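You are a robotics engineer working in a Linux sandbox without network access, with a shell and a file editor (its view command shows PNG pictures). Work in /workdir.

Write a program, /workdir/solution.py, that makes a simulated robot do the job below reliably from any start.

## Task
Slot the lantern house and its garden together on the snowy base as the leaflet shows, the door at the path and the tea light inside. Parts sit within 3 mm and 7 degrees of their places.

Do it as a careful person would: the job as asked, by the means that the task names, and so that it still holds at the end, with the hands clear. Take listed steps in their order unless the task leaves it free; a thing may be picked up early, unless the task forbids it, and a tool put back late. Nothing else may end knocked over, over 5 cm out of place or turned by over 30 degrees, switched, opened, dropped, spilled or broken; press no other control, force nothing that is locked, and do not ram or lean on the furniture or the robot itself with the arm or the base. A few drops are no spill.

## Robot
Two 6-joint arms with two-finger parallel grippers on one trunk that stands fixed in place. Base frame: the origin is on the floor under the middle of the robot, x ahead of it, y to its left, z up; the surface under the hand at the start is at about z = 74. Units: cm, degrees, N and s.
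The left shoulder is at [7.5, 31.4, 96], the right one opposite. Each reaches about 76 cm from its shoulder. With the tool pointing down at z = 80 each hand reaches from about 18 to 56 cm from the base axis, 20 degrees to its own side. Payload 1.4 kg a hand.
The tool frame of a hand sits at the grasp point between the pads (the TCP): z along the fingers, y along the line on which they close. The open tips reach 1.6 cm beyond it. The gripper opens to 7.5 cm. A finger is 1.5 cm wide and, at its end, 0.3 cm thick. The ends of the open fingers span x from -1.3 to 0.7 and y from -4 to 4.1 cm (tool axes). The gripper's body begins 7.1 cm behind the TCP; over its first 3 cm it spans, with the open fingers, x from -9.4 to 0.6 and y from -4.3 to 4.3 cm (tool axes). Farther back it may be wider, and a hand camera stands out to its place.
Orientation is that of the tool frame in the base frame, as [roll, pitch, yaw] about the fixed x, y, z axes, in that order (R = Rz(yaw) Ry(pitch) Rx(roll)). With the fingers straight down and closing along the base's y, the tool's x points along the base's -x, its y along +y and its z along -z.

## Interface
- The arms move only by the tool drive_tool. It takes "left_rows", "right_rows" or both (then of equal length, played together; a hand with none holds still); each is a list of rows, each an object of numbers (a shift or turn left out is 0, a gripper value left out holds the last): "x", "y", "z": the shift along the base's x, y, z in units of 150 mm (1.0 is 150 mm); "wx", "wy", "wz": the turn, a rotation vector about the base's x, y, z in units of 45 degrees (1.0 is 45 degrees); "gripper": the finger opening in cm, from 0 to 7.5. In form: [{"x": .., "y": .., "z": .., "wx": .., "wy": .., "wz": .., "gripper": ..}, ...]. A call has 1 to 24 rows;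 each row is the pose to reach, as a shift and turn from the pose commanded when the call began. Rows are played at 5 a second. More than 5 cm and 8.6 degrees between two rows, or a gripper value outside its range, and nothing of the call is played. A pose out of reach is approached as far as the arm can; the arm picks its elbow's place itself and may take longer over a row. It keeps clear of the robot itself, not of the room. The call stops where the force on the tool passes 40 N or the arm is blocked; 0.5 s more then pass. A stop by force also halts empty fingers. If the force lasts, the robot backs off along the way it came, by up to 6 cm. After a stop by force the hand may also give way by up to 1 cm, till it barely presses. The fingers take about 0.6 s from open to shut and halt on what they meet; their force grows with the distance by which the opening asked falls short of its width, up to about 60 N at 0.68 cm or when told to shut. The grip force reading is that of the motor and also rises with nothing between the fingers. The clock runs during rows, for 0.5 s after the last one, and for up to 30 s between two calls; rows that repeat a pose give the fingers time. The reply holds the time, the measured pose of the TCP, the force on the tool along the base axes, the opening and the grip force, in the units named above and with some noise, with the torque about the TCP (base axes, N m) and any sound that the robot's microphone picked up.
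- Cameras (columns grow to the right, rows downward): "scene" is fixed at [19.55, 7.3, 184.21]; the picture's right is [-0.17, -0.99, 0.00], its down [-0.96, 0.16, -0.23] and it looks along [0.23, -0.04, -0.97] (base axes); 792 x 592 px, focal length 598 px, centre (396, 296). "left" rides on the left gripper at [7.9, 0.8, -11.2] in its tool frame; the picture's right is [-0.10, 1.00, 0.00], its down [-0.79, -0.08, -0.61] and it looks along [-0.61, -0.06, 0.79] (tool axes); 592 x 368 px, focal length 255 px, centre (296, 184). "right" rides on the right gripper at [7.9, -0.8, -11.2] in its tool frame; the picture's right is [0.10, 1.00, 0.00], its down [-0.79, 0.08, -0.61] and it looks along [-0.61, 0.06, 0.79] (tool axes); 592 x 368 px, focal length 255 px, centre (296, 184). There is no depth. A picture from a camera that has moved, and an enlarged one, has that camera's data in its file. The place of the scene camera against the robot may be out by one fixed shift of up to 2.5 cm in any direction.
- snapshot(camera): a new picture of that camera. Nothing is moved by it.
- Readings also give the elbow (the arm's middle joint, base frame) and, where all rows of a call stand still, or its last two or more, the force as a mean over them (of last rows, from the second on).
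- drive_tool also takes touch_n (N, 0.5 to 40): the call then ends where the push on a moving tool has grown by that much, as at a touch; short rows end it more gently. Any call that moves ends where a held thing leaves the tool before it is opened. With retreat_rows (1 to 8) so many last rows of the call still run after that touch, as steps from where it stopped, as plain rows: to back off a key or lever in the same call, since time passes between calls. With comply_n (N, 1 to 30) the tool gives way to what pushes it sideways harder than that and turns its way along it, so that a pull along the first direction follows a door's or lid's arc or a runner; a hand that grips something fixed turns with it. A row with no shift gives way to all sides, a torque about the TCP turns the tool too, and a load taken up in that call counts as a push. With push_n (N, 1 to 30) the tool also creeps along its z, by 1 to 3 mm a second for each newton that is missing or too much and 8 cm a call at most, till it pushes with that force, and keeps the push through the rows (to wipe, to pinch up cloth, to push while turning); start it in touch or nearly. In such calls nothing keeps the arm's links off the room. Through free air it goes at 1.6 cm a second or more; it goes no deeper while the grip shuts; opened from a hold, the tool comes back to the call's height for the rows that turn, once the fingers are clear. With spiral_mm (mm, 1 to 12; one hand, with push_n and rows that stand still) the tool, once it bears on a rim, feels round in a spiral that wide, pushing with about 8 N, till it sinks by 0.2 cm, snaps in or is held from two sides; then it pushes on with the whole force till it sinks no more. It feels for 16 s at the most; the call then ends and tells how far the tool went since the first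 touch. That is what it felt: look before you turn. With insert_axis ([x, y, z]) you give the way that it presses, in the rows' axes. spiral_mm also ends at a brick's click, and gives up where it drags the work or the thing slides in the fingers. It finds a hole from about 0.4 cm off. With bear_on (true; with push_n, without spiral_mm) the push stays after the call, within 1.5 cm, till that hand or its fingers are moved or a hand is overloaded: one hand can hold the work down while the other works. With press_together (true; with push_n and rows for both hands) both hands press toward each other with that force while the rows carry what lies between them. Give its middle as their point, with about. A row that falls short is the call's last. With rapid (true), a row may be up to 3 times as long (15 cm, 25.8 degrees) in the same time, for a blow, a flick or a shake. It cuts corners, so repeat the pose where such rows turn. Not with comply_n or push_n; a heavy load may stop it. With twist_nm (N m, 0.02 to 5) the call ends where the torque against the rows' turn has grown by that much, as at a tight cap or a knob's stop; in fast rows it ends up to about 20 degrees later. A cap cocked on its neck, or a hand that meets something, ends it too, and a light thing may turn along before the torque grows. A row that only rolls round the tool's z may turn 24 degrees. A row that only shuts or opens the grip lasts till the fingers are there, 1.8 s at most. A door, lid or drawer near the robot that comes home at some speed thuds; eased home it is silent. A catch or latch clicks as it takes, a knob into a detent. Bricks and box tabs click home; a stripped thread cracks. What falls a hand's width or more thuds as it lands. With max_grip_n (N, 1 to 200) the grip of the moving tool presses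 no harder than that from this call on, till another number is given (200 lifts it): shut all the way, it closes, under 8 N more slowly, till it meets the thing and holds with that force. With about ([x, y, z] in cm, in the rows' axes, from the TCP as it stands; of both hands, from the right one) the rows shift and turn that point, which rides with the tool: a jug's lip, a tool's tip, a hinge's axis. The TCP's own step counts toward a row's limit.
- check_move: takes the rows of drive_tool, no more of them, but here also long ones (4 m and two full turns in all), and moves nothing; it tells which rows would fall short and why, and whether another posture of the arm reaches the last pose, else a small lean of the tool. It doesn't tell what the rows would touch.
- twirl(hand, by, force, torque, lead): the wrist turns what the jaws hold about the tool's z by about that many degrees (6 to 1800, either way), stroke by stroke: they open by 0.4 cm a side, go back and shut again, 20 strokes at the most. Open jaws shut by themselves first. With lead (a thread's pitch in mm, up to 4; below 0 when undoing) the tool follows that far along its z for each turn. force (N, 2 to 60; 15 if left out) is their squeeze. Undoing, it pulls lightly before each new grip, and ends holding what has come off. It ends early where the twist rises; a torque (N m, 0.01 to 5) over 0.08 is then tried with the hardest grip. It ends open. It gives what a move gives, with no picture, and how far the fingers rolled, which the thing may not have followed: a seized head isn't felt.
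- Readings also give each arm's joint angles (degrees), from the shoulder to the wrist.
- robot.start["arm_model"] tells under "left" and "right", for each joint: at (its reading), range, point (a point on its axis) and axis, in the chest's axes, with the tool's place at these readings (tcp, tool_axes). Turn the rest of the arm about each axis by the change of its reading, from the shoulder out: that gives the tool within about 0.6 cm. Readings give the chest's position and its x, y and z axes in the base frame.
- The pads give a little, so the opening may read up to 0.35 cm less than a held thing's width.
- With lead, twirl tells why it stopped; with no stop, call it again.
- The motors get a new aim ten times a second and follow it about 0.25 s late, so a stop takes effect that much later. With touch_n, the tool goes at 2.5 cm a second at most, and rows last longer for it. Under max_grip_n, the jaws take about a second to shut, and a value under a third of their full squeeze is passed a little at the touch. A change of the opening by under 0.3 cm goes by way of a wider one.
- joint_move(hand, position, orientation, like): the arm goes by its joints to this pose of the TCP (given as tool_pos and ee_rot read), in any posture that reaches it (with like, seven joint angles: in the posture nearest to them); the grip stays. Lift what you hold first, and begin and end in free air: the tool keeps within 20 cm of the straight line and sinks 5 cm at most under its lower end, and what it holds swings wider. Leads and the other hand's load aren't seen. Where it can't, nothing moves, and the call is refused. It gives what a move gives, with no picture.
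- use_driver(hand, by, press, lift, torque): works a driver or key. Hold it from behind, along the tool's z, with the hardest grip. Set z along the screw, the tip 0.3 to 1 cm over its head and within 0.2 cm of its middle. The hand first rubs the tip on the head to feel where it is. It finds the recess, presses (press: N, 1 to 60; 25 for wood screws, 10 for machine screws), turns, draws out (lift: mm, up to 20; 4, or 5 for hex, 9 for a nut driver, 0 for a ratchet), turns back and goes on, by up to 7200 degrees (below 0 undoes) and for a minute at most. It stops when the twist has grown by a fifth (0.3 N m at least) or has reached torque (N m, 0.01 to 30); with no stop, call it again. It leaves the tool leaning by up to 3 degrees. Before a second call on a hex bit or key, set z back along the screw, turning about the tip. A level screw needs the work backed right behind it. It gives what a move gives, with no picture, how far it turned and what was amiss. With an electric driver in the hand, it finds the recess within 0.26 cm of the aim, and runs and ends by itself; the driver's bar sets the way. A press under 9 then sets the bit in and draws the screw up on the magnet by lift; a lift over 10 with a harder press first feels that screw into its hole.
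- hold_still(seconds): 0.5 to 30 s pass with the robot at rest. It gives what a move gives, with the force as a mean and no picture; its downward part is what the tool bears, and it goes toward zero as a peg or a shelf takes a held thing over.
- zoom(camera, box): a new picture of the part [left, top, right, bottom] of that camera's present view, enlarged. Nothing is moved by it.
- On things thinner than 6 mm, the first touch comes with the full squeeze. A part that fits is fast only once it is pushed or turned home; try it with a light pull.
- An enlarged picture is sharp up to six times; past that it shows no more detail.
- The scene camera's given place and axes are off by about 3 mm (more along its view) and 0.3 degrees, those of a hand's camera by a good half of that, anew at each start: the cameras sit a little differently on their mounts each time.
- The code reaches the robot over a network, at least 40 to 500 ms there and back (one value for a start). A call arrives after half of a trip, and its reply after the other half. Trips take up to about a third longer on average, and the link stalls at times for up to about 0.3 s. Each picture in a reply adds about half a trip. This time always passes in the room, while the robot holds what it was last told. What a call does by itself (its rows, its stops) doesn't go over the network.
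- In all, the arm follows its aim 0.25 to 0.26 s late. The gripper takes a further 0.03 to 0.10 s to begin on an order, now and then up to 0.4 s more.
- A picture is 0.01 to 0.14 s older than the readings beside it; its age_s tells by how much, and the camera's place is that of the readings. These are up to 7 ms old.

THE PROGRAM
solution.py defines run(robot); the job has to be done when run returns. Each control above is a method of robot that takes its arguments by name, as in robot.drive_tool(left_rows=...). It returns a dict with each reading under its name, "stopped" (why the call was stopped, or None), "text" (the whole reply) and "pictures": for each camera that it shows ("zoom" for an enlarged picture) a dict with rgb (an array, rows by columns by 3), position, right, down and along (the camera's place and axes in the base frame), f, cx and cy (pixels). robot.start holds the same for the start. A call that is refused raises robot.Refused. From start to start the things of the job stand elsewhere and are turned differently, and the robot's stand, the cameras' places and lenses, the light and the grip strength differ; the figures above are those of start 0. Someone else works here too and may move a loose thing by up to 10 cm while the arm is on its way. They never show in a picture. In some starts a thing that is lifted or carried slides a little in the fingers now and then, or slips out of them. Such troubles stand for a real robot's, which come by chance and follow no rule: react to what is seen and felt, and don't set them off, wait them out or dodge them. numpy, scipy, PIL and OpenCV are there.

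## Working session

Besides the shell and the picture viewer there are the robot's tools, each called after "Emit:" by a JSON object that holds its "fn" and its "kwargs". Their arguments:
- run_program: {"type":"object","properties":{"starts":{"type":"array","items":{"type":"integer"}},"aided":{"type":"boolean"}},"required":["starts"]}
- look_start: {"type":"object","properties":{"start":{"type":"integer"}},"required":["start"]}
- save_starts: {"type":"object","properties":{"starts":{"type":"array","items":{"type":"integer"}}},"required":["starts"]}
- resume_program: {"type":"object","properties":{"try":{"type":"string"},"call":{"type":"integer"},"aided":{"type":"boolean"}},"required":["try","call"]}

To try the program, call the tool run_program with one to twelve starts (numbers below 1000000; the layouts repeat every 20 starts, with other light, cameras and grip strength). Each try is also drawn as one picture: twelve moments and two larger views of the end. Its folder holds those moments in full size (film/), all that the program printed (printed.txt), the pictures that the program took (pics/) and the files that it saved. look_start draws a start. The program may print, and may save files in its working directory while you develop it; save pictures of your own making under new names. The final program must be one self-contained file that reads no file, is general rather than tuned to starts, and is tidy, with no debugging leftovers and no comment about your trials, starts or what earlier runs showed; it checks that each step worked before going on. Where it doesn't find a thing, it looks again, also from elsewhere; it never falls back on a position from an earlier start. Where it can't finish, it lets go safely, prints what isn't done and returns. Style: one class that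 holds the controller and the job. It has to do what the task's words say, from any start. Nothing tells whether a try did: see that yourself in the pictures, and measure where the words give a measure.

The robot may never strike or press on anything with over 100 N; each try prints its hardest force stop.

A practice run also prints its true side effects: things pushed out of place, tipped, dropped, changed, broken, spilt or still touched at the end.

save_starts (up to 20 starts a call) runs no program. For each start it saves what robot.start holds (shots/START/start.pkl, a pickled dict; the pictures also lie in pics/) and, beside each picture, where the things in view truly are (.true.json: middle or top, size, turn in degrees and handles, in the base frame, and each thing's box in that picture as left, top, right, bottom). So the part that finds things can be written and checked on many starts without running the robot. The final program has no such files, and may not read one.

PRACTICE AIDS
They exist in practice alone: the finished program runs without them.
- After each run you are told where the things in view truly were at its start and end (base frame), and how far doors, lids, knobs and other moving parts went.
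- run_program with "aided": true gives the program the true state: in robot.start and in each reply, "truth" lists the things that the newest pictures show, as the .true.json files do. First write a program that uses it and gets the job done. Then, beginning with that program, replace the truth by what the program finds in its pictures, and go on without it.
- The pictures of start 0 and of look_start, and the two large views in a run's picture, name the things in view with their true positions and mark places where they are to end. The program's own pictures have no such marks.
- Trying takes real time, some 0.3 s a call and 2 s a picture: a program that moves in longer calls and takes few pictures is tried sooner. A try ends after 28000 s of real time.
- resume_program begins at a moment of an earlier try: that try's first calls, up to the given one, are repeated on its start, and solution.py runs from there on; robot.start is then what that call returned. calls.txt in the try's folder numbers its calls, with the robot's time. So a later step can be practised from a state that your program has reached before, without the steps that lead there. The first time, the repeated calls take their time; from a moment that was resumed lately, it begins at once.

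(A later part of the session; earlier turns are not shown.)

```bash
cd /workdir && cat src/f_handling.py
```

```text
    # ---- planning

    def reach_cost(self, arm, poses, rise):
        """What it costs to reach these poses and to rise from them, by the joints' limits and the hand's tilt."""
        joints = self.joints_for(arm, np.stack([poses, raised(poses, rise)]))
        margin, stretch = joint_margin(joints).min(0), np.maximum(44 - joints[..., 2].min(0), 0) / 2
        tilt = ((180 - tilt_of(poses)) / 42) ** 2 * np.where(poses[..., 2, 0] > 0, 2, 1)
        return np.where(margin > 3, 10 / np.maximum(margin, 3) + stretch + tilt, NO_WAY)

    def reach_costs(self, poses, rise):
        return np.array([self.reach_cost(arm, poses, rise) for arm in self.arms])

    def surroundings(self, item):
        return [other for other in self.landmarks() + [self.leaflet, self.trunk] if other is not item]

    def room_cost(self, poses, opening, others):
        """What it costs to have an open hand at these poses, by how near it comes to the others."""
        body, *fingers = self.hand_bodies(self.arms[0], poses, opening)
        wide, gap = self.room([body], others), self.room(fingers, others)
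        cost = 6 * np.maximum(1.3 - wide, 0) ** 2 + 2 * np.maximum(1 - gap, 0) ** 2
        return np.where(np.minimum(wide, gap) > 0.1, cost, NO_WAY)

    def with_room(self, item, costs, poses, openings, enough=40):
        """Adds the cost of the room to each arm's costs, from the cheapest on till enough are possible."""
        least, room = costs.min(0).ravel(), np.full(costs[0].size, NO_WAY)
        poses, openings = poses.reshape(-1, 4, 4), np.broadcast_to(openings, costs[0].shape).ravel()
        rank = least.reshape(-1, costs.shape[-1]).argsort(0).argsort(0).ravel()
        order = np.argsort(least + 2 * rank)[:min((least < NO_WAY).sum(), 800)]
        for first in range(0, len(order), 80):
            some = order[first:first + 80]
            room[some] = self.room_cost(poses[some], openings[some], self.surroundings(item))
            if (room < NO_WAY).sum() >= enough:
                break
        return costs + room.reshape(costs[0].shape)

    def holds_at(self, item, grasps, pose):
        """The grasps, with what each costs each arm where the item lies at this pose."""
        picks = raised(pose @ grasps.pose, 0.25 * grasps.low)
        return grasps, self.with_room(item, grasps.cost + self.reach_costs(picks, 3), picks, grasps.opening, 200)

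    def holds_now(self, item, grasps):
        holder = self.holder(item)
        if holder is None:
            return self.holds_at(item, grasps, world(item))
        return (np.rec.array([(inv(item.pose), holder.width, holder.width + LET_GO, 0, False)], GRASP),
                np.array([[0.0 if arm is holder else NO_WAY] for arm in self.arms]))

    def seat_costs(self, step, grasps, costs, enough=40):
        """The step's goals, and the cost of reaching them for each arm, goal and grasp."""
        goals = world(self.frames[step.on]) @ step.seats
        puts = goals[:, None] @ grasps.pose
        costs = costs[..., None, :] + self.reach_costs(puts, step.entry + 1.5)
        return goals, self.with_room(self.parts[step.name], costs, puts, grasps.width + LET_GO, enough)

    def onward_costs(self, step, grasps):
        """What the step costs each arm once it holds the part with each of the grasps."""
        return self.seat_costs(step, grasps, grasps.cost, 200)[1].min(1)

    def plan(self, step, holds):
        """The cheapest way to do the step with one of these holds; it costs NO_WAY or more if there is none."""
        goals, costs = self.seat_costs(step, *holds)
        hand, goal, grasp = np.unravel_index(costs.argmin(), costs.shape)
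        return Record(cost=costs.min(), step=step, arm=self.arms[hand], grasp=holds[0][grasp], goal=goals[goal])

    def free_spots(self, item, keep_clear=NO_POINTS):
        """Level places on the board or the table with room round them, the handiest first."""
        spots = np.mgrid[-27:16:3, -45:40:3, :1].reshape(3, -1).T.astype(float)
        radius = norm(np.sort(item.shape.size)[1:]) / 2
        taken = np.vstack([apply(world(other), other.shape.skin) for other in self.found() if other is not item]
                          + [RACK_POINTS, keep_clear])
        room = KDTree(taken[:, :2]).query(spots[:, :2])[0] - radius
        level = abs((abs(spots[:, :2]) - BOARD_HALF).max(1)) > radius
        ahead = apply(inv(self.trunk.pose), spots)
        good = (room > 1.5) & level & ~self.over_base(spots) & (ahead[:, 0] > 21 + radius)
        good &= inside(spots, SAFE_GROUND, radius) & self.on_table(spots)
        order = np.argsort(norm(ahead[:, :2] - (34, 0), axis=1) / 6 - np.minimum(room, 5))
        return spots[order[good[order]], :2]

    def cheapest_at(self, poses, grasps, costs):
        """For each pose of an item, the least cost of reaching it with one of the grasps that the costs allow."""
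        totals = [np.full(len(poses), NO_WAY)]
        for arm, own in zip(self.arms, costs):
            for grasp in cheapest(own, 60):
                hands = poses @ grasps.pose[grasp]
                sunk = lowest(self.hand_bodies(arm, hands, grasps.opening[grasp])) < ground(poses[:, :3, 3])
                totals.append(own[grasp] + self.reach_cost(arm, hands, 3) + NO_WAY * sunk)
        return np.min(totals, 0)

    def plan_halt(self, item, holds, onward=None, keep_clear=NO_POINTS):
        """A way to set the item down in its rack or at a free spot, from which the onward step can be done."""
        if item.flat:
            return self.plan(make_step(item.name, item.rack, ALONG, 0.8, on='board'), holds)
        leans = not item.parent and apart(world(item), settled(item))[1] > 12
        rests = item.rests + [item.pose] * int(leans)
        poses = np.array([lying(item, spot, yaw, rest) for spot in self.free_spots(item, keep_clear)[:60:2]
                          for rest in rests for yaw in range(0, 360, 30)]).reshape(-1, 4, 4)
        costs, best = self.cheapest_at(poses, *holds), Record(cost=NO_WAY)
        if onward:
            costs += self.cheapest_at(poses, item.grasps, self.onward_costs(onward, item.grasps))
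        for count, index in enumerate(cheapest(costs, 300)):
            if costs[index] + count / 20 >= best.cost:
                break
            way = self.plan(make_step(item.name, poses[index], [0], 0.2, on='board'), holds)
            if onward and way.cost < best.cost:
                way.cost += self.plan(onward, self.holds_at(item, item.grasps, way.goal)).cost
            best = cheaper(best, way)
        return best

    def plan_halts(self, item, holds):
        """A way to stand the item upright at a free spot, or to a halt from which that can be done."""
        places = [lying(item, spot, 0, item.rests[0]) for spot in self.free_spots(item)[:40:4]]
        if not places:
            return Record(cost=NO_WAY)
        stand = make_step(item.name, np.array(places), ALL_ROUND[::2], 0.2, on='board')
        way = self.plan(stand, holds) if tilt_of(world(item)) > 45 else Record(cost=NO_WAY)
        return way if way.cost < NO_WAY else self.plan_halt(item, holds, stand)

    def meeting_cost(self, arm, poses):
        """What it costs to have the hand here and to back off; the camera should have the board in view."""
        costs = np.maximum(self.reach_cost(arm, poses, 0), self.reach_cost(arm, poses @ shift(z=-6), 0))
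        return costs + 6 * np.maximum((poses @ arm.camera.pose)[..., 2, 2] + 0.7, 0)

    def meeting_poses(self, item):
        """Many poses of the item in the free air between the hands."""
        places = apply(self.trunk.pose, RANDOM.uniform(*MEETING_PLACE, (2500, 3)))
        turns = Rotation.from_quat(RANDOM.normal(size=(len(places), 4))).as_rotvec(degrees=True)
        poses = from_vector(np.c_[places, turns]) @ shift(*-item.shape.centre)
        return poses[self.room([(item.shape, poses)], self.surroundings(item)) > 2.5]

    def return_costs(self, arm, item, gives, onward):
        """What it costs the arm to pass the item on from each of the gives to a usual grasp with these onward costs."""
        poses = self.meeting_poses(item)
        taking = onward + self.meeting_cost(self.other(arm), poses[:, None] @ item.grasps.pose)
        some = np.argsort(taking.min(1))[:300]
        return np.array([(taking[some] + self.meeting_cost(arm, poses[some] @ give.pose)[:, None]
                          + self.passing_cost(give, item.grasps)).min() for give in gives])

    def plan_handover(self, item, holds, takes, onward):
        """A way to pass the item to the other hand, for which each of the takes has these onward costs."""
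        poses, best = self.meeting_poses(item), Record(cost=NO_WAY)
        others, backs = self.surroundings(item), shift(z=np.array([0, -2.5, -6]))
        for giver, giving, taking in zip(self.arms, holds[1], onward[::-1]):
            some = cheapest(taking, 60)
            if not len(some) or giving.min() >= NO_WAY:
                continue
            taking = taking[some] + self.meeting_cost(self.other(giver), poses[:, None] @ takes.pose[some])
            for index in cheapest(giving, 12):
                give = holds[0][index]
                costs = taking + giving[index] + self.meeting_cost(giver, poses @ give.pose)[:, None]
                costs += self.passing_cost(give, takes[some])
                for row, column in zip(*np.unravel_index(cheapest(costs.ravel(), 20), costs.shape)):
                    cost, goal, take = costs[row, column], poses[row], takes[some[column]]
                    hands = goal @ np.concatenate([give.pose @ backs, take.pose @ backs])
                    if cost < best.cost and self.room(self.hand_bodies(giver, hands, 7.5), others).min() > 1.5:
                        best = Record(cost=cost, step=None, arm=giver, grasp=give, goal=goal, take=take)
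        return best

    def passing_cost(self, give, takes):
        """What it costs to bring one hand to each of the takes while the other holds on, and to take that one away."""
        aloft, arm, gaps = shift(z=100), self.arms[0], []
        for out, back in ((0, 0), (0, 2.5), (0, 6), (2.5, 0)):
            giver = self.hand_bodies(arm, aloft @ give.pose @ shift(z=-out), give.width + 0.5)
            taker = self.hand_bodies(arm, aloft @ takes.pose @ shift(z=-back), takes.width + WIDE)
            gaps.append(self.room(taker, [thing('hand', *body) for body in giver]))
        gap = np.min(gaps, 0)
        return np.where(gap > 0.3, 3 * np.maximum(1.5 - gap, 0) ** 2, NO_WAY)

    def plan_route(self, goal):
        """The way to do a step, or else the first leg of a way round, by halts or by the other hand."""
        item = self.parts[goal.name]
        for grasps in (item.grasps, item.all_grasps):
            holds = self.holds_now(item, grasps)
            way = self.plan(goal, holds)
            if way.cost > (20 if item.flat else 8) and not in_rack(item):
                way = cheaper(way, self.plan_halt(item, holds, goal))
            if not item.flat and way.cost >= NO_WAY:
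                way = self.plan_halts(item, holds)
            if way.cost < NO_WAY:
                return way
        onward = self.onward_costs(goal, item.grasps)
        way = self.plan_handover(item, holds, item.grasps, onward)
        if way.cost >= NO_WAY:
            spare = item.all_grasps[~item.all_grasps.low]
            back = [self.return_costs(arm, item, spare, costs) for arm, costs in zip(self.arms, onward[::-1])]
            costs = spare.cost + np.minimum(back, 30) + RANDOM.uniform(0, 4, (2, len(spare)))
            way = self.plan_handover(item, holds, spare, costs)
        return way

    def rehearse(self, pose):
        """The cost of the whole building with the base at this pose, and the things that it would shut in."""
        before, total, shut_in = [(item, item.pose, item.parent) for item in self.parts.values()], 0, []
        self.base.pose = pose
        for each in STEPS:
            item = self.parts[each.name]
            holds = self.holds_now(item, item.grasps)
            cost = self.plan(each, holds).cost
            if cost > 8 and not item.flat:
                shut_in += [item] * bool(holds[1].min() >= NO_WAY)
                cost = min(cost, self.onward_costs(each, item.grasps).min() + 4)
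            total += min(cost, 30)
            item.pose, item.parent = each.seats[0], self.frames[each.on]
        for item, pose, parent in before:
            item.pose, item.parent = pose, parent
        return total, shut_in

    def base_costs(self, poses):
        """How hard the building is to reach with the base at each of these poses."""
        total = np.zeros(len(poses))
        for each in STEPS[1:]:
            item, costs = self.parts[each.name], []
            seats = (poses if each.on == 'base' else poses @ ROOF_SEAT)[:, None] @ each.seats
            for arm in self.arms:
                picks = item.grasps.cost + (self.reach_cost(arm, item.pose @ item.grasps.pose, 3) if item.flat else 0)
                some = np.argsort(picks)[:10]
                puts = self.reach_cost(arm, seats[:, :, None] @ item.grasps.pose[some], each.entry + 1.5)
                costs.append((puts + picks[some]).min((1, 2)))
            total += np.minimum(np.min(costs, 0), 30)
        return total

    def sweeps(self, path, points):
        """Whether the base comes too near to the points along this path."""
        gaps = (abs(apply(inv(path), points)[..., :2]) - self.base.shape.high[:2]).max(2).min(1)
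        return gaps.min() < min(1.0, gaps[0] - 0.05) or gaps[-1] < 1.0

    def plan_asides(self, items, path):
        """Ways to move the items clear of the base along this path."""
        swept = np.vstack([apply(path, self.base.shape.skin * grow).reshape(-1, 3) for grow in (1, (1.25, 1.35, 1))])
        return [self.plan_halt(item, self.holds_now(item, item.all_grasps), keep_clear=swept) for item in items]

    def plan_base(self):
        """Where the base is best built on, how to carry it there, and how to move things out of the way first."""
        grid = np.mgrid[-8:5:2, -6:5:2, 0:360:15].reshape(3, -1)
        goals = planar(grid[0], grid[1], BASE_HEIGHT, grid[2])
        slots = apply(goals, [(x, y, 0) for x, y, _ in SLOTS.values()])
        ahead = apply(inv(self.trunk.pose) @ goals, self.base.shape.corners)[..., 0].min(1)
        goals = goals[(abs(slots[..., 0]).max(1) < BOARD_HALF[0] - 1) & (ahead > 22)]
        distance, angle = apart(self.base.pose, goals)
        efforts, (limit, shut_in), trials = 2 + distance / 15 + angle / 120, self.rehearse(self.base.pose), 0
        best, grasps = Record(arm=None, path=self.base.pose[None], asides=[], shut_in=shut_in), self.base.grasps
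        fixed = np.vstack([RACK_POINTS] + [corners_of(item) for item in self.found() if in_rack(item)])
        movable = [item for item in self.loose_things() if item is not self.base]
        guesses = self.base_costs(goals) + efforts
        for guess, effort, goal in sorted(zip(guesses, efforts, goals), key=lambda trial: trial[0]):
            if guess >= limit or trials >= (8 if limit < 40 else 20):
                break
            path = between(self.base.pose, goal, np.linspace(0, 1, 13))
            if self.sweeps(path, fixed):
                continue
            blocking = [item for item in movable if self.sweeps(path, corners_of(item))]
            strain = grasps.cost + self.reach_costs(path[:, None] @ grasps.pose, 3).max(1)
            reach = strain / 2 + 3 * len(blocking) + effort
            if guess + reach.min() - effort >= limit:
                continue
            (cost, shut_in), trials = self.rehearse(goal), trials + 1
            for hand, index in zip(*np.unravel_index(cheapest(reach.ravel(), 20), reach.shape)):
                grasp, total, others = grasps[index], cost + reach[hand, index], self.surroundings(self.base)
                if total < limit and self.room_cost(path @ grasp.pose, grasp.opening, others).max() < NO_WAY:
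                    asides = self.plan_asides(blocking, path)
                    if all(aside.cost < NO_WAY for aside in asides):
                        limit = total
                        best = Record(arm=self.arms[hand], grasp=grasp, path=path, asides=asides, shut_in=shut_in)
                    break
        best.asides += [aside for aside in self.plan_asides(best.shut_in, best.path) if aside.cost < NO_WAY]
        return best

    # ---- handling

    def settle(self, arm, goal):
        """Makes up for the hand's miss of a pose. It comes from above, so the joints rub as in the descent to come."""
        if beyond(goal, arm.tool.pose, *FAR_OFF):
            raise InterruptedError(f'the {arm.hand} hand is far from where it has to be')
        start = self.aim(arm)
        aim = tidy(goal @ inv(arm.tool.pose) @ start)
        above = raised(aim, 0.7)
        way = [between(start, above, row_shares(start, above, 1.0, 3)), raised(aim, [0.7, 0.35, 0])]
        self.play(arm, self.within_limits(arm, np.concatenate(way)))

    def feel_to(self, arm, goal, step=0.4):
        """Shifts the hand to the goal's place unless it touches something; each leg makes up for the drift so far.
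        Returns the distance left."""
        start, end, stops = arm.tool.pose[:3, 3], goal[:3, 3], 0
        for place in [*np.linspace(start, end, int(norm(end - start) / 2) + 2)[1:], end, end]:
            before = arm.tool.pose[:3, 3]
            stopped = self.move(arm, shift(*(place - before)) @ self.aim(arm), step, touch_n=TOUCH)
            left, moved = norm(arm.tool.pose[:3, 3] - [end, before], axis=1)
            stops += bool(stopped)
            if left < 0.15 or stopped and (moved < 0.15 or stops == 3):
                break
        return left

    def touch_down(self, arm, depth):
        self.move(arm, raised(self.aim(arm), -depth), 0.2, touch_n=TOUCH)

    def rise(self, arm, height):
        self.move(arm, raised(self.aim(arm), height), 0.6)

    def grip(self, arm, item, grasp):
        """Brings the open fingers round the item, which may be in the other hand, and closes them on it."""
        giver, pick = self.holder(item), world(item) @ grasp.pose
        up = np.array([0, 0, 1]) - pick[2, 1] * pick[:3, 1]
        back = -pick[:3, 2] if giver or norm(up) < 0.7 else up / norm(up)
        height = ((corners_of(item) - apply(pick, [(0, 0, FINGERTIP)])) @ back).max() + 0.8
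        opening = grasp.width + WIDE if giver else grasp.opening
        firmness = FULL_FORCE if item is self.base else GRIP_FORCE

        def over(distance):
            return shift(*back * distance) @ world(item) @ grasp.pose

        shun(item, grasp)  # till it has worked
        self.travel(arm, over(height + 5), alone=not giver)
        self.set_fingers(arm, opening)
        self.check(arm, [item], corners_of(item))
        self.travel(arm, over(height + 1), alone=not giver)
        self.move(arm, over(height))
        for _ in range(4):
            self.check(arm, [item], corners_of(item) if item is not self.base else apply(over(0), 3 * AROUND))
            miss = to_vector(inv(over(height)) @ arm.tool.pose)
            if abs(miss[1]) < 0.07 and norm(miss[:3]) < 0.2 and norm(miss[3:]) < 1.2:
                break
            self.settle(arm, over(height))
        if self.feel_to(arm, over(0)) < np.clip(0.4 * height - 0.3, 0.35, 0.7):
            if grasp.low:
                self.touch_down(arm, 0.5)
            self.look(arm, [item], apply(over(0), 3 * AROUND))
            self.set_fingers(arm, 0, firmness)
            if max(grasp.width - 0.45, 0.1) < arm.gap < grasp.width + 0.2:
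                pads = shift(z=1.2)
                slide = to_vector(inv(arm.tool.pose @ pads) @ over(0) @ pads) * [1, 0, 1, 0, 1, 0]
                item.pose, item.parent = tidy(pads @ from_vector(slide) @ inv(pads) @ inv(grasp.pose)), arm.tool
                arm.load, arm.width, arm.origin = item, grasp.width, giver.origin if giver else arm.tool.pose
                shun(item, grasp, -3)
                return
            self.set_fingers(arm, opening)
        self.move(arm, over(height))
        item.lead = 0.0
        raise InterruptedError(f'the fingers missed the {item.name}')

    def take(self, arm, item, grasp):
        """Grips the item and lifts it clear. On the base it may bind in a slot, and then the base would come along."""
        on_base = self.over_base(middle(item)[None])[0]
        self.grip(arm, item, grasp)
        start = arm.tool.pose
        free = self.feel_to(arm, raised(start, LIFT), 0.3) < 0.6
        if free and on_base:
            clear = raised(start, max(STEP_OF[item.name].entry + 1, LIFT))
            free = self.has_stayed(arm, self.base) and self.feel_to(arm, clear, 0.3) < 0.6
        if not free:
            self.feel_to(arm, start, 0.3)
            self.let_go(arm, None)
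            shun(item, grasp)
            lose(item)
            raise InterruptedError(f'the {item.name} did not come free')

    def let_go(self, arm, parent):
        item, arm.load = arm.load, None
        item.parent, item.pose = parent, tidy(inv(world(parent)) @ world(item) if parent else world(item))
        self.set_fingers(arm, arm.width + LET_GO)
        self.rise(arm, max(corners_of(item)[:, 2].max() + 1.2 - apply(arm.tool.pose, [(0, 0, FINGERTIP)])[0, 2], 1.0))

    def hand_over(self, way):
        giver, taker, item = way.arm, self.other(way.arm), way.arm.load
        self.travel(giver, way.goal @ inv(item.pose))
        self.check(giver, [item], corners_of(item))
        self.grip(taker, item, way.take)
        giver.load = None
        self.set_fingers(giver, giver.width + LET_GO)
        self.move(giver, self.aim(giver) @ shift(z=-6), 0.6)
        self.park(giver)

    def stand_off(self, arm, pose):
        """The sideways shift that gives the hand and its load a wide berth on their way down to this pose."""
        shifts = shift(*np.r_[[(0, 0)], ellipse(0, 0, 2, 2, 8)].T)
        poses = (shifts[:, None] @ raised(pose, np.arange(0, 12, 1.5))).reshape(-1, 4, 4)
        room = self.room(self.moving_bodies(arm, poses), self.surroundings(arm.load)).reshape(len(shifts), -1).min(1)
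        costs = self.reach_cost(arm, shifts @ pose, 0) / 20 + 0.2 * norm(shifts[:, :3, 3], axis=1)
        return shifts[(costs - np.minimum(room, BERTH)).argmin()]

    def put(self, way):
        """Lines the held part up over its seat, lowers it home and lets it go.
        A part that binds deep in a long slot is let go there, so that it can slide home."""
        arm, item, step, on = way.arm, way.arm.load, way.step, self.frames[way.step.on]
        seat, height, watcher = inv(world(on)) @ way.goal, step.entry + 0.45, self.other(arm)
        names = () if on is self.board else dict.fromkeys((step.on, 'base', *step.supports))
        supports = [self.parts[name] for name in names]

        def over(level, offset=(0, 0)):
            return raised(world(on) @ seat @ shift(*offset), level) @ inv(item.pose)

        def scene():
            return np.vstack([corners_of(item), apply(world(on) @ seat, item.shape.corners)])

        aside = self.stand_off(arm, over(height + 1.5))
        self.travel(arm, aside @ over(height + 6))
        self.check(arm, supports + [item], scene())
        self.travel(arm, aside @ over(height + 1.5))
        self.watch(watcher, item, raised(world(on) @ seat, height / 2))
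        for offset in FUMBLES:
            self.move(arm, over(height + 0.5))
            for _ in range(5):
                self.check(arm, supports, scene())
                self.look(watcher, [item], scene())
                miss = to_vector(inv(over(height, offset) @ item.pose) @ world(item))
                if norm(miss[:2]) < 0.06 and abs(miss[2]) < 0.2 and norm(miss[3:]) < 1.0:
                    break
                self.settle(arm, over(height, offset))
            if beyond(over(height, offset), arm.tool.pose, 0.8, 4):
                break
            if self.feel_to(arm, over(0.25, offset)) < 0.2:
                self.feel_to(arm, over(-step.press, offset), 0.12)
            short = arm.tool.pose[2, 3] - over(0)[2, 3]
            if short < max(np.clip(step.entry - 0.25, 0.3, 0.75), step.entry / 2 - 0.8):
                item.pose = inv(arm.tool.pose) @ raised(world(on) @ seat, max(short, 0))
                self.let_go(arm, None if on is self.board else on)
                item.pose = seat
                if on is self.board and not in_rack(item):
                    item.pose = settled(item)
                self.look(arm, supports + [item], corners_of(item))
                self.look(watcher, (supports if on.parent else []) + [item], corners_of(item))
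                return
            self.rise(arm, over(height)[2, 3] - arm.tool.pose[2, 3])
        raise InterruptedError(f'the {item.name} did not go in')

    def deliver(self, item, way):
        if not way.arm.load:
            self.take(way.arm, item, way.grasp)
        if way.step:
            self.put(way)
        else:
            self.hand_over(way)

    def carry_base(self, way):
        """Carries the base by its ring, well clear of the board, which it would else drag along."""
        arm = way.arm
        self.grip(arm, self.base, way.grasp)
        start, goal = world(self.base), way.path[-1]
        hands = between(start, goal, row_shares(start, goal, 0.8, 3)) @ inv(self.base.pose)
        self.rise(arm, LIFT + 0.7)
        self.play(arm, self.within_limits(arm, raised(hands, LIFT + 0.7)))
        self.settle(arm, raised(hands[-1], LIFT / 2))
        self.touch_down(arm, LIFT)
        self.let_go(arm, None)
        self.level_base()
        self.rise(arm, 5)
        self.check(arm, [self.base], corners_of(self.base))

    def put_back(self, arm):
        """Lowers what the hand holds where it was taken, till it rests."""
        self.travel(arm, raised(arm.origin, 3))
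        self.touch_down(arm, lowest(self.moving_bodies(arm, arm.tool.pose[None]))[0] - TABLE_Z)
        self.let_go(arm, None)

    # ---- the job

    def undone(self):
        return [each for each in STEPS if not self.seated(self.parts[each.name])]

    def place_base(self):
        """Moves one thing out of the base's way, or the base to where both hands can work on it, if that is needed."""
        way = self.plan_base()
        if way.asides:
            self.deliver(self.parts[way.asides[0].step.name], way.asides[0])
        elif way.arm:
            self.carry_base(way)
        else:
            self.base_placed = True

    def judge(self, item):
        """Reviews a part that has just been let go, with what carries it and what rides on it."""
        item.placings += 1
        for each in STEPS:
            other = self.parts[each.name]
            if other is item or other.parent is item or each.name == STEP_OF[item.name].on:
                self.review(other, min(each.snug + 0.04 * max(other.placings - 1, 0), each.leeway))
                if missing(other):
                    lose(other)

    def inspect(self):
        """Looks with both hands whether the roof, which only rests on the house, has stayed in its place."""
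        roof = self.parts['roof']
        for arm in self.arms:
            self.park(self.other(arm))
            self.watch(arm, roof, world(roof))
            self.check(arm, [self.base, roof, self.parts['chimney']], corners_of(roof))

    def advance(self):
        """One leg of the work: with what a hand holds, or else with the base, or else with the next part."""
        held, undone = [STEP_OF[arm.load.name] for arm in self.arms if arm.load], self.undone()
        step, placing = (held + undone)[0], not (self.base_placed or held) and len(undone) == len(STEPS)
        item = self.parts[step.name]
        for needed in self.parts.values() if placing else (self.base, self.frames[step.on], item):
            if not needed.known:
                raise InterruptedError(f'the {needed.name} was not found')
        if placing:
            self.place_base()
            return
        way = self.plan_route(step) if step is undone[0] else self.plan_halt(item, self.holds_now(item, item.grasps))
        if way.cost >= NO_WAY:
            if not self.holder(item):
                lose(item)
            raise InterruptedError(f'no hand can bring the {item.name} to its place')
        self.deliver(item, way)
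        if way.step is step:
            self.judge(item)

    def build(self):
        """Does the steps in their order. After any trouble, and at the end, it looks round before it goes on."""
        self.get_ready()
        tries, outlooks = Counter(), 4
        while outlooks or self.undone():
            tries[len(self.undone())] += 1
            if max(tries.values()) > PATIENCE:
                raise InterruptedError('there was no headway')
            try:
                if outlooks:
                    self.survey(outlooks)
                    if not self.undone():
                        self.inspect()
                    outlooks = 0
                else:
                    self.advance()
                    outlooks = 0 if self.undone() else 4
            except (InterruptedError, self.robot.Refused) as trouble:
                print(f'{trouble}; looking round')
                outlooks = max(outlooks, 2)

    def finish(self):
        """Sets down what a hand still holds, and takes both hands clear."""
        for arm in self.laden_first():
            try:
                if arm.load:
                    self.put_back(arm)
                self.park(arm)
            except (InterruptedError, self.robot.Refused) as trouble:
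                print(trouble)
```

```bash
cd /workdir && cat src/d_job.py src/g_run.py
```

```text
# -------------------------------------------------------------------------------------- the job

GRASP = np.dtype([('pose', float, (4, 4)), ('width', float), ('opening', float), ('cost', float), ('low', bool)])
TILTS = (-10, 0, 10, 20, 30, 40, 47)
ALONG, ACROSS, ALL_ROUND = (0, 180), (90, -90), range(0, 360, 15)
UPRIGHT, FLAT = np.eye(4), turn('x', 90)
FOUND, FITS, MISFITS, SURE_LEAD = 0.67, 0.55, 0.3, 12
TIGHT, LEEWAY, DEGREES_PER_CM = 0.6, 0.42, 15.5


def grasps_at(spots, headings, tilts, width, slack, frame=UPRIGHT, low=False):
    """Tool poses in a part's axes, for spots of the fingertips in the frame, each with a cost.
    In a low grasp the fingertips go on down to what lies under them."""
    return [(frame @ hand_pose(x, y, z, heading, tilt) @ shift(z=-FINGERTIP), width, min(width + slack, 7.5), cost, low)
            for x, y, z, cost in spots for heading in headings for tilt in tilts]


def low_grasps(frame, headings, tilts, width, slack, cost=0.0):
    """With the fingertips' lowest corners just over the frame's origin."""
    return [grasp for heading in headings for tilt in tilts
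            for spot in [(0.38 * np.sign(tilt), 0, 0.16 + 0.6 * abs(np.sin(np.radians(tilt))), cost)]
            for grasp in grasps_at([spot], [0], [tilt], width, slack, frame @ turn('z', heading), True)]


def plate_grasps(z, *offsets):
    spots = [(0, 0, z, 0)] + [(side * x, 0, z, 0.5 * x) for x in offsets for side in (1, -1)]
    return grasps_at(spots, ALONG, TILTS, PLY, 1.4)


def pointed_grasps():
    """The fingers must pass beside the other half, or else hold the tip alone."""
    beside = [grasps_at([(side * (0.98 + 1.6 * np.tan(np.radians(tilt))), 0, 5.0, 0)], [heading], [tilt], PLY, 1.4)
              for side, heading in zip((1, -1), ALONG) for tilt in (0, 10)]
    tip = [grasps_at([(0, 0, 7.0 + 0.25 * np.sin(np.radians(tilt)), 1)], ALONG, [tilt], PLY, 1.4) for tilt in TILTS[1:]]
    return sum(beside + tip, [])


def snowman_grasps():
    """By its faces, by the edges of its head, or by those of its hat with the fingertips above the brim."""
    hat = [grasps_at([(0, 0, 5.6 + 0.6 * abs(np.sin(np.radians(tilt))), 6)], ACROSS, [tilt], 1.2, 1.4)
           for tilt in TILTS]
    return sum(hat, plate_grasps(4.3) + grasps_at([(0, 0, 3.8, 3)], ACROSS, TILTS, 2.1, 1.4))


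def rim_grasps(frame, points, angles):
    """By the faces of a plate that lies in the frame's x and z and has these points, from several sides."""
    rows = []
    for side, offset in product(frame @ turn('y', np.array(angles)), (-0.3, 0, 0.3)):
        x, _, z = apply(inv(side), points).T
        across = x.min() + (0.5 + offset) * np.ptp(x)
        spot = across, 0, z[abs(x - across) < 0.6].max() - 1.6, 1 + abs(offset)
        rows += grasps_at([spot], ALONG, [0], PLY, 1.4, side)
    return rows


def edge_grasps(*spans, slack=1.2):
    """By the edges of a plate that lies. A span is its middle (x, z), its angle from upright, its width and a cost."""
    return [grasp for x, z, angle, width, cost in spans for side in ((1, -1) if x else (1,))
            for frame in [inv(FLAT) @ planar(side * x, -z, -PLY / 2, side * angle)]
            for grasp in low_grasps(frame, ALONG, (-20, 0, 20, 38, 55), width, slack, cost)]


def light_grasps(tilts):
    """The fingertips stay above the ring."""
    return [grasp for tilt in tilts for sin in [np.sin(np.radians(tilt))]
            for grasp in grasps_at([(0, 0, 0.7 + 0.45 * abs(sin), 0)], [0], [tilt], 3.6, 2.2, shift(0.4 * sin))]


def chimney_grasps(tilts, sink=0.0):
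    rows = []
    for headings, width, cost in ((ALONG, 2.6, 0), (ACROSS, 2.2, 0.5)):
        for heading, tilt in product(headings, tilts):
            x = sink * np.sign(tilt)
            rows += grasps_at([(x, 0, 2.3, cost), (x, 0, 3.35, cost + 1)], [0], [tilt], width, 1.8, turn('z', heading))
    return rows


def turned(rows, yaws):
    return [(turn('z', yaw) @ pose, *rest) for yaw in yaws for pose, *rest in rows]


def part(name, model, colours, usual, rescues, rests, rock=3.0, turns=range(0, 360, 30), twin=None):
    """A thing to be fitted, with its usual grasps and more for when it has fallen. It lies in one of the rests,
    turned any way and rocked by about so many degrees. Turned by its twin angle it looks nearly the same;
    its lead tells how sure its turn is."""
    item = thing(name, model)
    more = usual + [(pose, width, opening, cost + 2, low) for pose, width, opening, cost, low in rescues]
    tight = [(pose, width, width + TIGHT, cost + 4, low)
             for pose, width, opening, cost, low in more if opening > width + TIGHT]
    item.grasps, item.all_grasps = np.rec.array(usual, GRASP), np.rec.array(more + tight, GRASP)
    item.colours, item.rests, item.rock, item.turns, item.twin, item.lead = colours, rests, rock, turns, twin, 0.0
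    item.known = item.seen = item.flat = name in RACKS
    item.placings = 0
    item.rack = item.pose = planar(*RACKS[name][:2], 0, RACKS[name][2]) if item.flat else np.eye(4)
    return item


def in_rack(item):
    return item.flat and not item.parent and tilt_of(item.pose) < 20 and norm((item.pose - item.rack)[:3, 3]) < 2


def unsure(item):
    return item.twin and not item.parent and item.lead < SURE_LEAD


def missing(item):
    return item.share < MISFITS and item.amount > 30


def doubles(item, other):
    """Whether two things of one colour would be in the same place."""
    parallel = abs(world(item)[:3, 1] @ world(other)[:3, 1]) > 0.9
    return parallel and item.colours == other.colours and norm(middle(item) - middle(other)) < 2


def seat_misses(item, seats, pose):
    """How far the pose is from each of the seats, with angles counted as distances.
    A plate that is home in its slot stands upright by itself, so its foot tells more than its lean."""
    if item.flat:
        misses = to_vector(inv(seats) @ pose) * [1, 1, 1, 0.35, 1, 0.6]
        misses[:, 2] = np.maximum(misses[:, 2], -misses[:, 2] / 3)
        offset, angle = norm(misses[:, :3], axis=1), norm(misses[:, 3:], axis=1)
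    else:
        offset = norm(apply(seats, [item.shape.centre])[:, 0] - apply(pose, [item.shape.centre]), axis=1)
        angle = apart(seats, pose)[1] if len(item.turns) > 1 else tilt_of(pose)
    return np.maximum(offset, angle / DEGREES_PER_CM)


def lose(item):
    """Gives up what is known of the item's place, but for a hint where to look."""
    item.pose, item.parent, item.known, item.lead = world(item), None, False, 0.0


def shun(item, grasp, price=3):
    """Makes a grasp, and those like it, dearer."""
    for rows in (item.grasps, item.all_grasps):
        distance, angle = apart(grasp.pose, rows.pose)
        rows.cost += price * np.exp(-(distance / 1.5) ** 2 - (angle / 25) ** 2)


def make_plates():
    """A gable that lies is too wide for the jaws, so one fingertip goes into a slot of it."""
    wall = [RED], plate_grasps(4.6, 1.5), edge_grasps((0, 3.3, 0, 6.6, 0), (1.6, 3.3, 0, 6.6, 0.3),
                                                      (3.1, 3.8, 0, 5.6, 0.6), (4.3, 3.8, 0, 5.6, 1),
                                                      (0, 0.22, 90, 4.8, 2))
    fence = plate_grasps(2.2, 1.2) + grasps_at([(0, 0, 2.2, 3)], ACROSS, TILTS, 6.68, 1.4)
    kinds = {'door wall': (wall_shape(True), *wall), 'window wall': (wall_shape(False), *wall),
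             'gable': (gable_shape(), [BEIGE], plate_grasps(7.0), edge_grasps((0.855, 1.5, 90, 6.62, 0), slack=0.42)),
             'tabbed half': (tabbed_tree_shape(), [GREEN], plate_grasps(5.7),
                             edge_grasps((0, 1.15, 90, 4.8, 0), (0, 3.4, 90, 3.8, 0.5), (0, 5.6, 90, 2.8, 1),
                                         (0, 0.22, 90, 2.4, 2))),
             'pointed half': (pointed_tree_shape(), [GREEN], pointed_grasps(),
                              edge_grasps((0, 0.15, 90, 4.8, 0.5), (0, 2.4, 90, 3.8, 0), (0, 4.6, 90, 2.8, 1))),
             'snowman': (snowman_shape(), [WHITE, RED, BLACK], snowman_grasps(),
                         edge_grasps((0, 2.05, 90, 3.0, 0), (0, 3.2, 0, 6.4, 1), (0, 4.15, 90, 2.1, 1))),
             'fence': (fence_shape(), [TAN], fence,
                       edge_grasps((0, 2.2, 90, 6.68, 0), (1.8, 1.95, 0, 3.9, 0.5), (0, 0.22, 90, 4.4, 2)))}
    return [part(name, model, colours, usual, edges + rim_grasps(UPRIGHT, model.skin, ALL_ROUND[::2]),
                 [FLAT, UPRIGHT], 6)
            for name in RACKS for key, (model, colours, usual, edges) in kinds.items() if name.endswith(key)]


def make_base():
    """It is held by the tea light's ring."""
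    ring = low_grasps(shift(y=RING_Y), ALL_ROUND, TILTS[1:], 4.3, 2.0)
    return part('base', base_shape(), [WHITE], ring, [], [UPRIGHT], 0, twin=180)


def make_roof():
    """It is held by its crest, or else by the rim of a slope."""
    spots = [(-0.3, 0, 5.4, 0), (-1.7, 0, 5.4, 0.5), (-3.2, 0, 5.4, 1.5), (3.7, 0, 5.4, 3)]
    crest = (grasps_at(spots, ALONG, TILTS, PLY, 1.8) + grasps_at([(-1.6, 0, 5.6, 3)], ACROSS, TILTS, 5.1, 1.6)
             + grasps_at([(3.73, 0, 5.6, 4)], ACROSS, TILTS, 1.34, 1.4))
    eave = shift(0, 3.65, 1.15) @ turn('x', 45)
    strip = apply(eave, np.mgrid[-4.7:4.8:0.47, :1, -1.45:1.5:0.58].reshape(3, -1).T)
    rims = turned(rim_grasps(eave, strip, range(90, 271, 30)), ALONG)
    return part('roof', roof_shape(), [BROWN], crest, rims, [UPRIGHT], 4, twin=180)


def make_chimney():
    """It may stand or lie on any side; lying, it can also be held by its ends."""
    model, sides = chimney_shape(), [turn('x', 88.5), turn('y', 88.5)]
    slants = chimney_grasps((-105, -90, -75, -60, -50, -44, 52, 62, 75, 90, 105, 120, 128, 135), 0.5)
    ends = [grasp for side, headings in zip(sides, (ALONG, ACROSS))
            for grasp in low_grasps(inv(resting(model, side)), headings, TILTS[1::2] + (47,), 3.85, 1.8, 4)]
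    rescues = chimney_grasps((-140, 140, 180)) + chimney_grasps((-40, 40, 47, 52), -0.5) + turned(ends, ALONG)
    return part('chimney', model, [RED], chimney_grasps(TILTS) + slants, rescues, [UPRIGHT] + sides, twin=90)


def make_light():
    return part('tea light', light_shape(), [WHITE], turned(light_grasps((-35, -20, *TILTS, 60, 72)), ALL_ROUND),
                turned(light_grasps((-120, -60, 100, 135, 170)), ALL_ROUND), [UPRIGHT], 10, [0])


def make_parts():
    return make_plates() + [make_base(), make_roof(), make_chimney(), make_light()]


def make_step(name, seat, turns, entry, supports=(), on='base', press=0.3, snug=LEEWAY, leeway=LEEWAY):
    """A part's seat, the turns that leave it the same, and the height over it at which the joint begins.
    The hand aims that much past the seat to press it home. The part is in its place if it is seen within
    the snug distance when it is let go, and within the leeway later on."""
    seats = (seat[..., None, :, :] @ turn('z', np.array(turns))).reshape(-1, 4, 4)
    return Record(name=name, seats=seats, entry=entry, supports=supports, on=on, press=press, snug=snug, leeway=leeway)


def slot(name):
    return shift(*SLOTS[name][:2], -1)


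WALLS, GABLES = ('door wall', 'window wall'), ('first gable', 'second gable')
ROOF_SEAT = shift(0, RING_Y, 9.2 - ROOF_INSIDE)
STEPS = [make_step('tea light', shift(y=RING_Y), ALL_ROUND, 0.5),
         make_step('door wall', slot('door wall'), ALONG, 1.0),
         make_step('window wall', slot('window wall'), ALONG, 1.0),
         make_step('first gable', shift(-3.6, RING_Y), ACROSS, 5.6, WALLS),
         make_step('second gable', shift(3.6, RING_Y), ACROSS, 5.6, WALLS),
         make_step('roof', ROOF_SEAT, [0], 1.5, GABLES, press=-0.1, snug=0.16, leeway=0.3),
         make_step('chimney', shift(CHIMNEY_X, 0, ROOF_RIDGE - 1.03), ALONG, 1.85, on='roof', press=0.1),
         make_step('first tabbed half', slot('left'), ALONG, 1.0),
         make_step('second tabbed half', slot('right'), ALONG, 1.0),
         make_step('first pointed half', raised(slot('left'), 1), ACROSS, 6.8, ['first tabbed half']),
         make_step('second pointed half', raised(slot('right'), 1), ACROSS, 6.8, ['second tabbed half']),
         make_step('snowman', slot('snowman'), [0], 1.0),
         make_step('fence', slot('fence'), ALONG, 1.0)]
STEP_OF = {each.name: each for each in STEPS}


def run(robot):
    builder = Builder(robot)
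    try:
        builder.build()
    except (InterruptedError, robot.Refused) as trouble:
        print(f'Stopping: {trouble}')
    builder.finish()
    undone = [each.name for each in builder.undone()]
    print('Not in place: ' + ', '.join(undone) if undone else 'The lantern house and its garden are built.')
```

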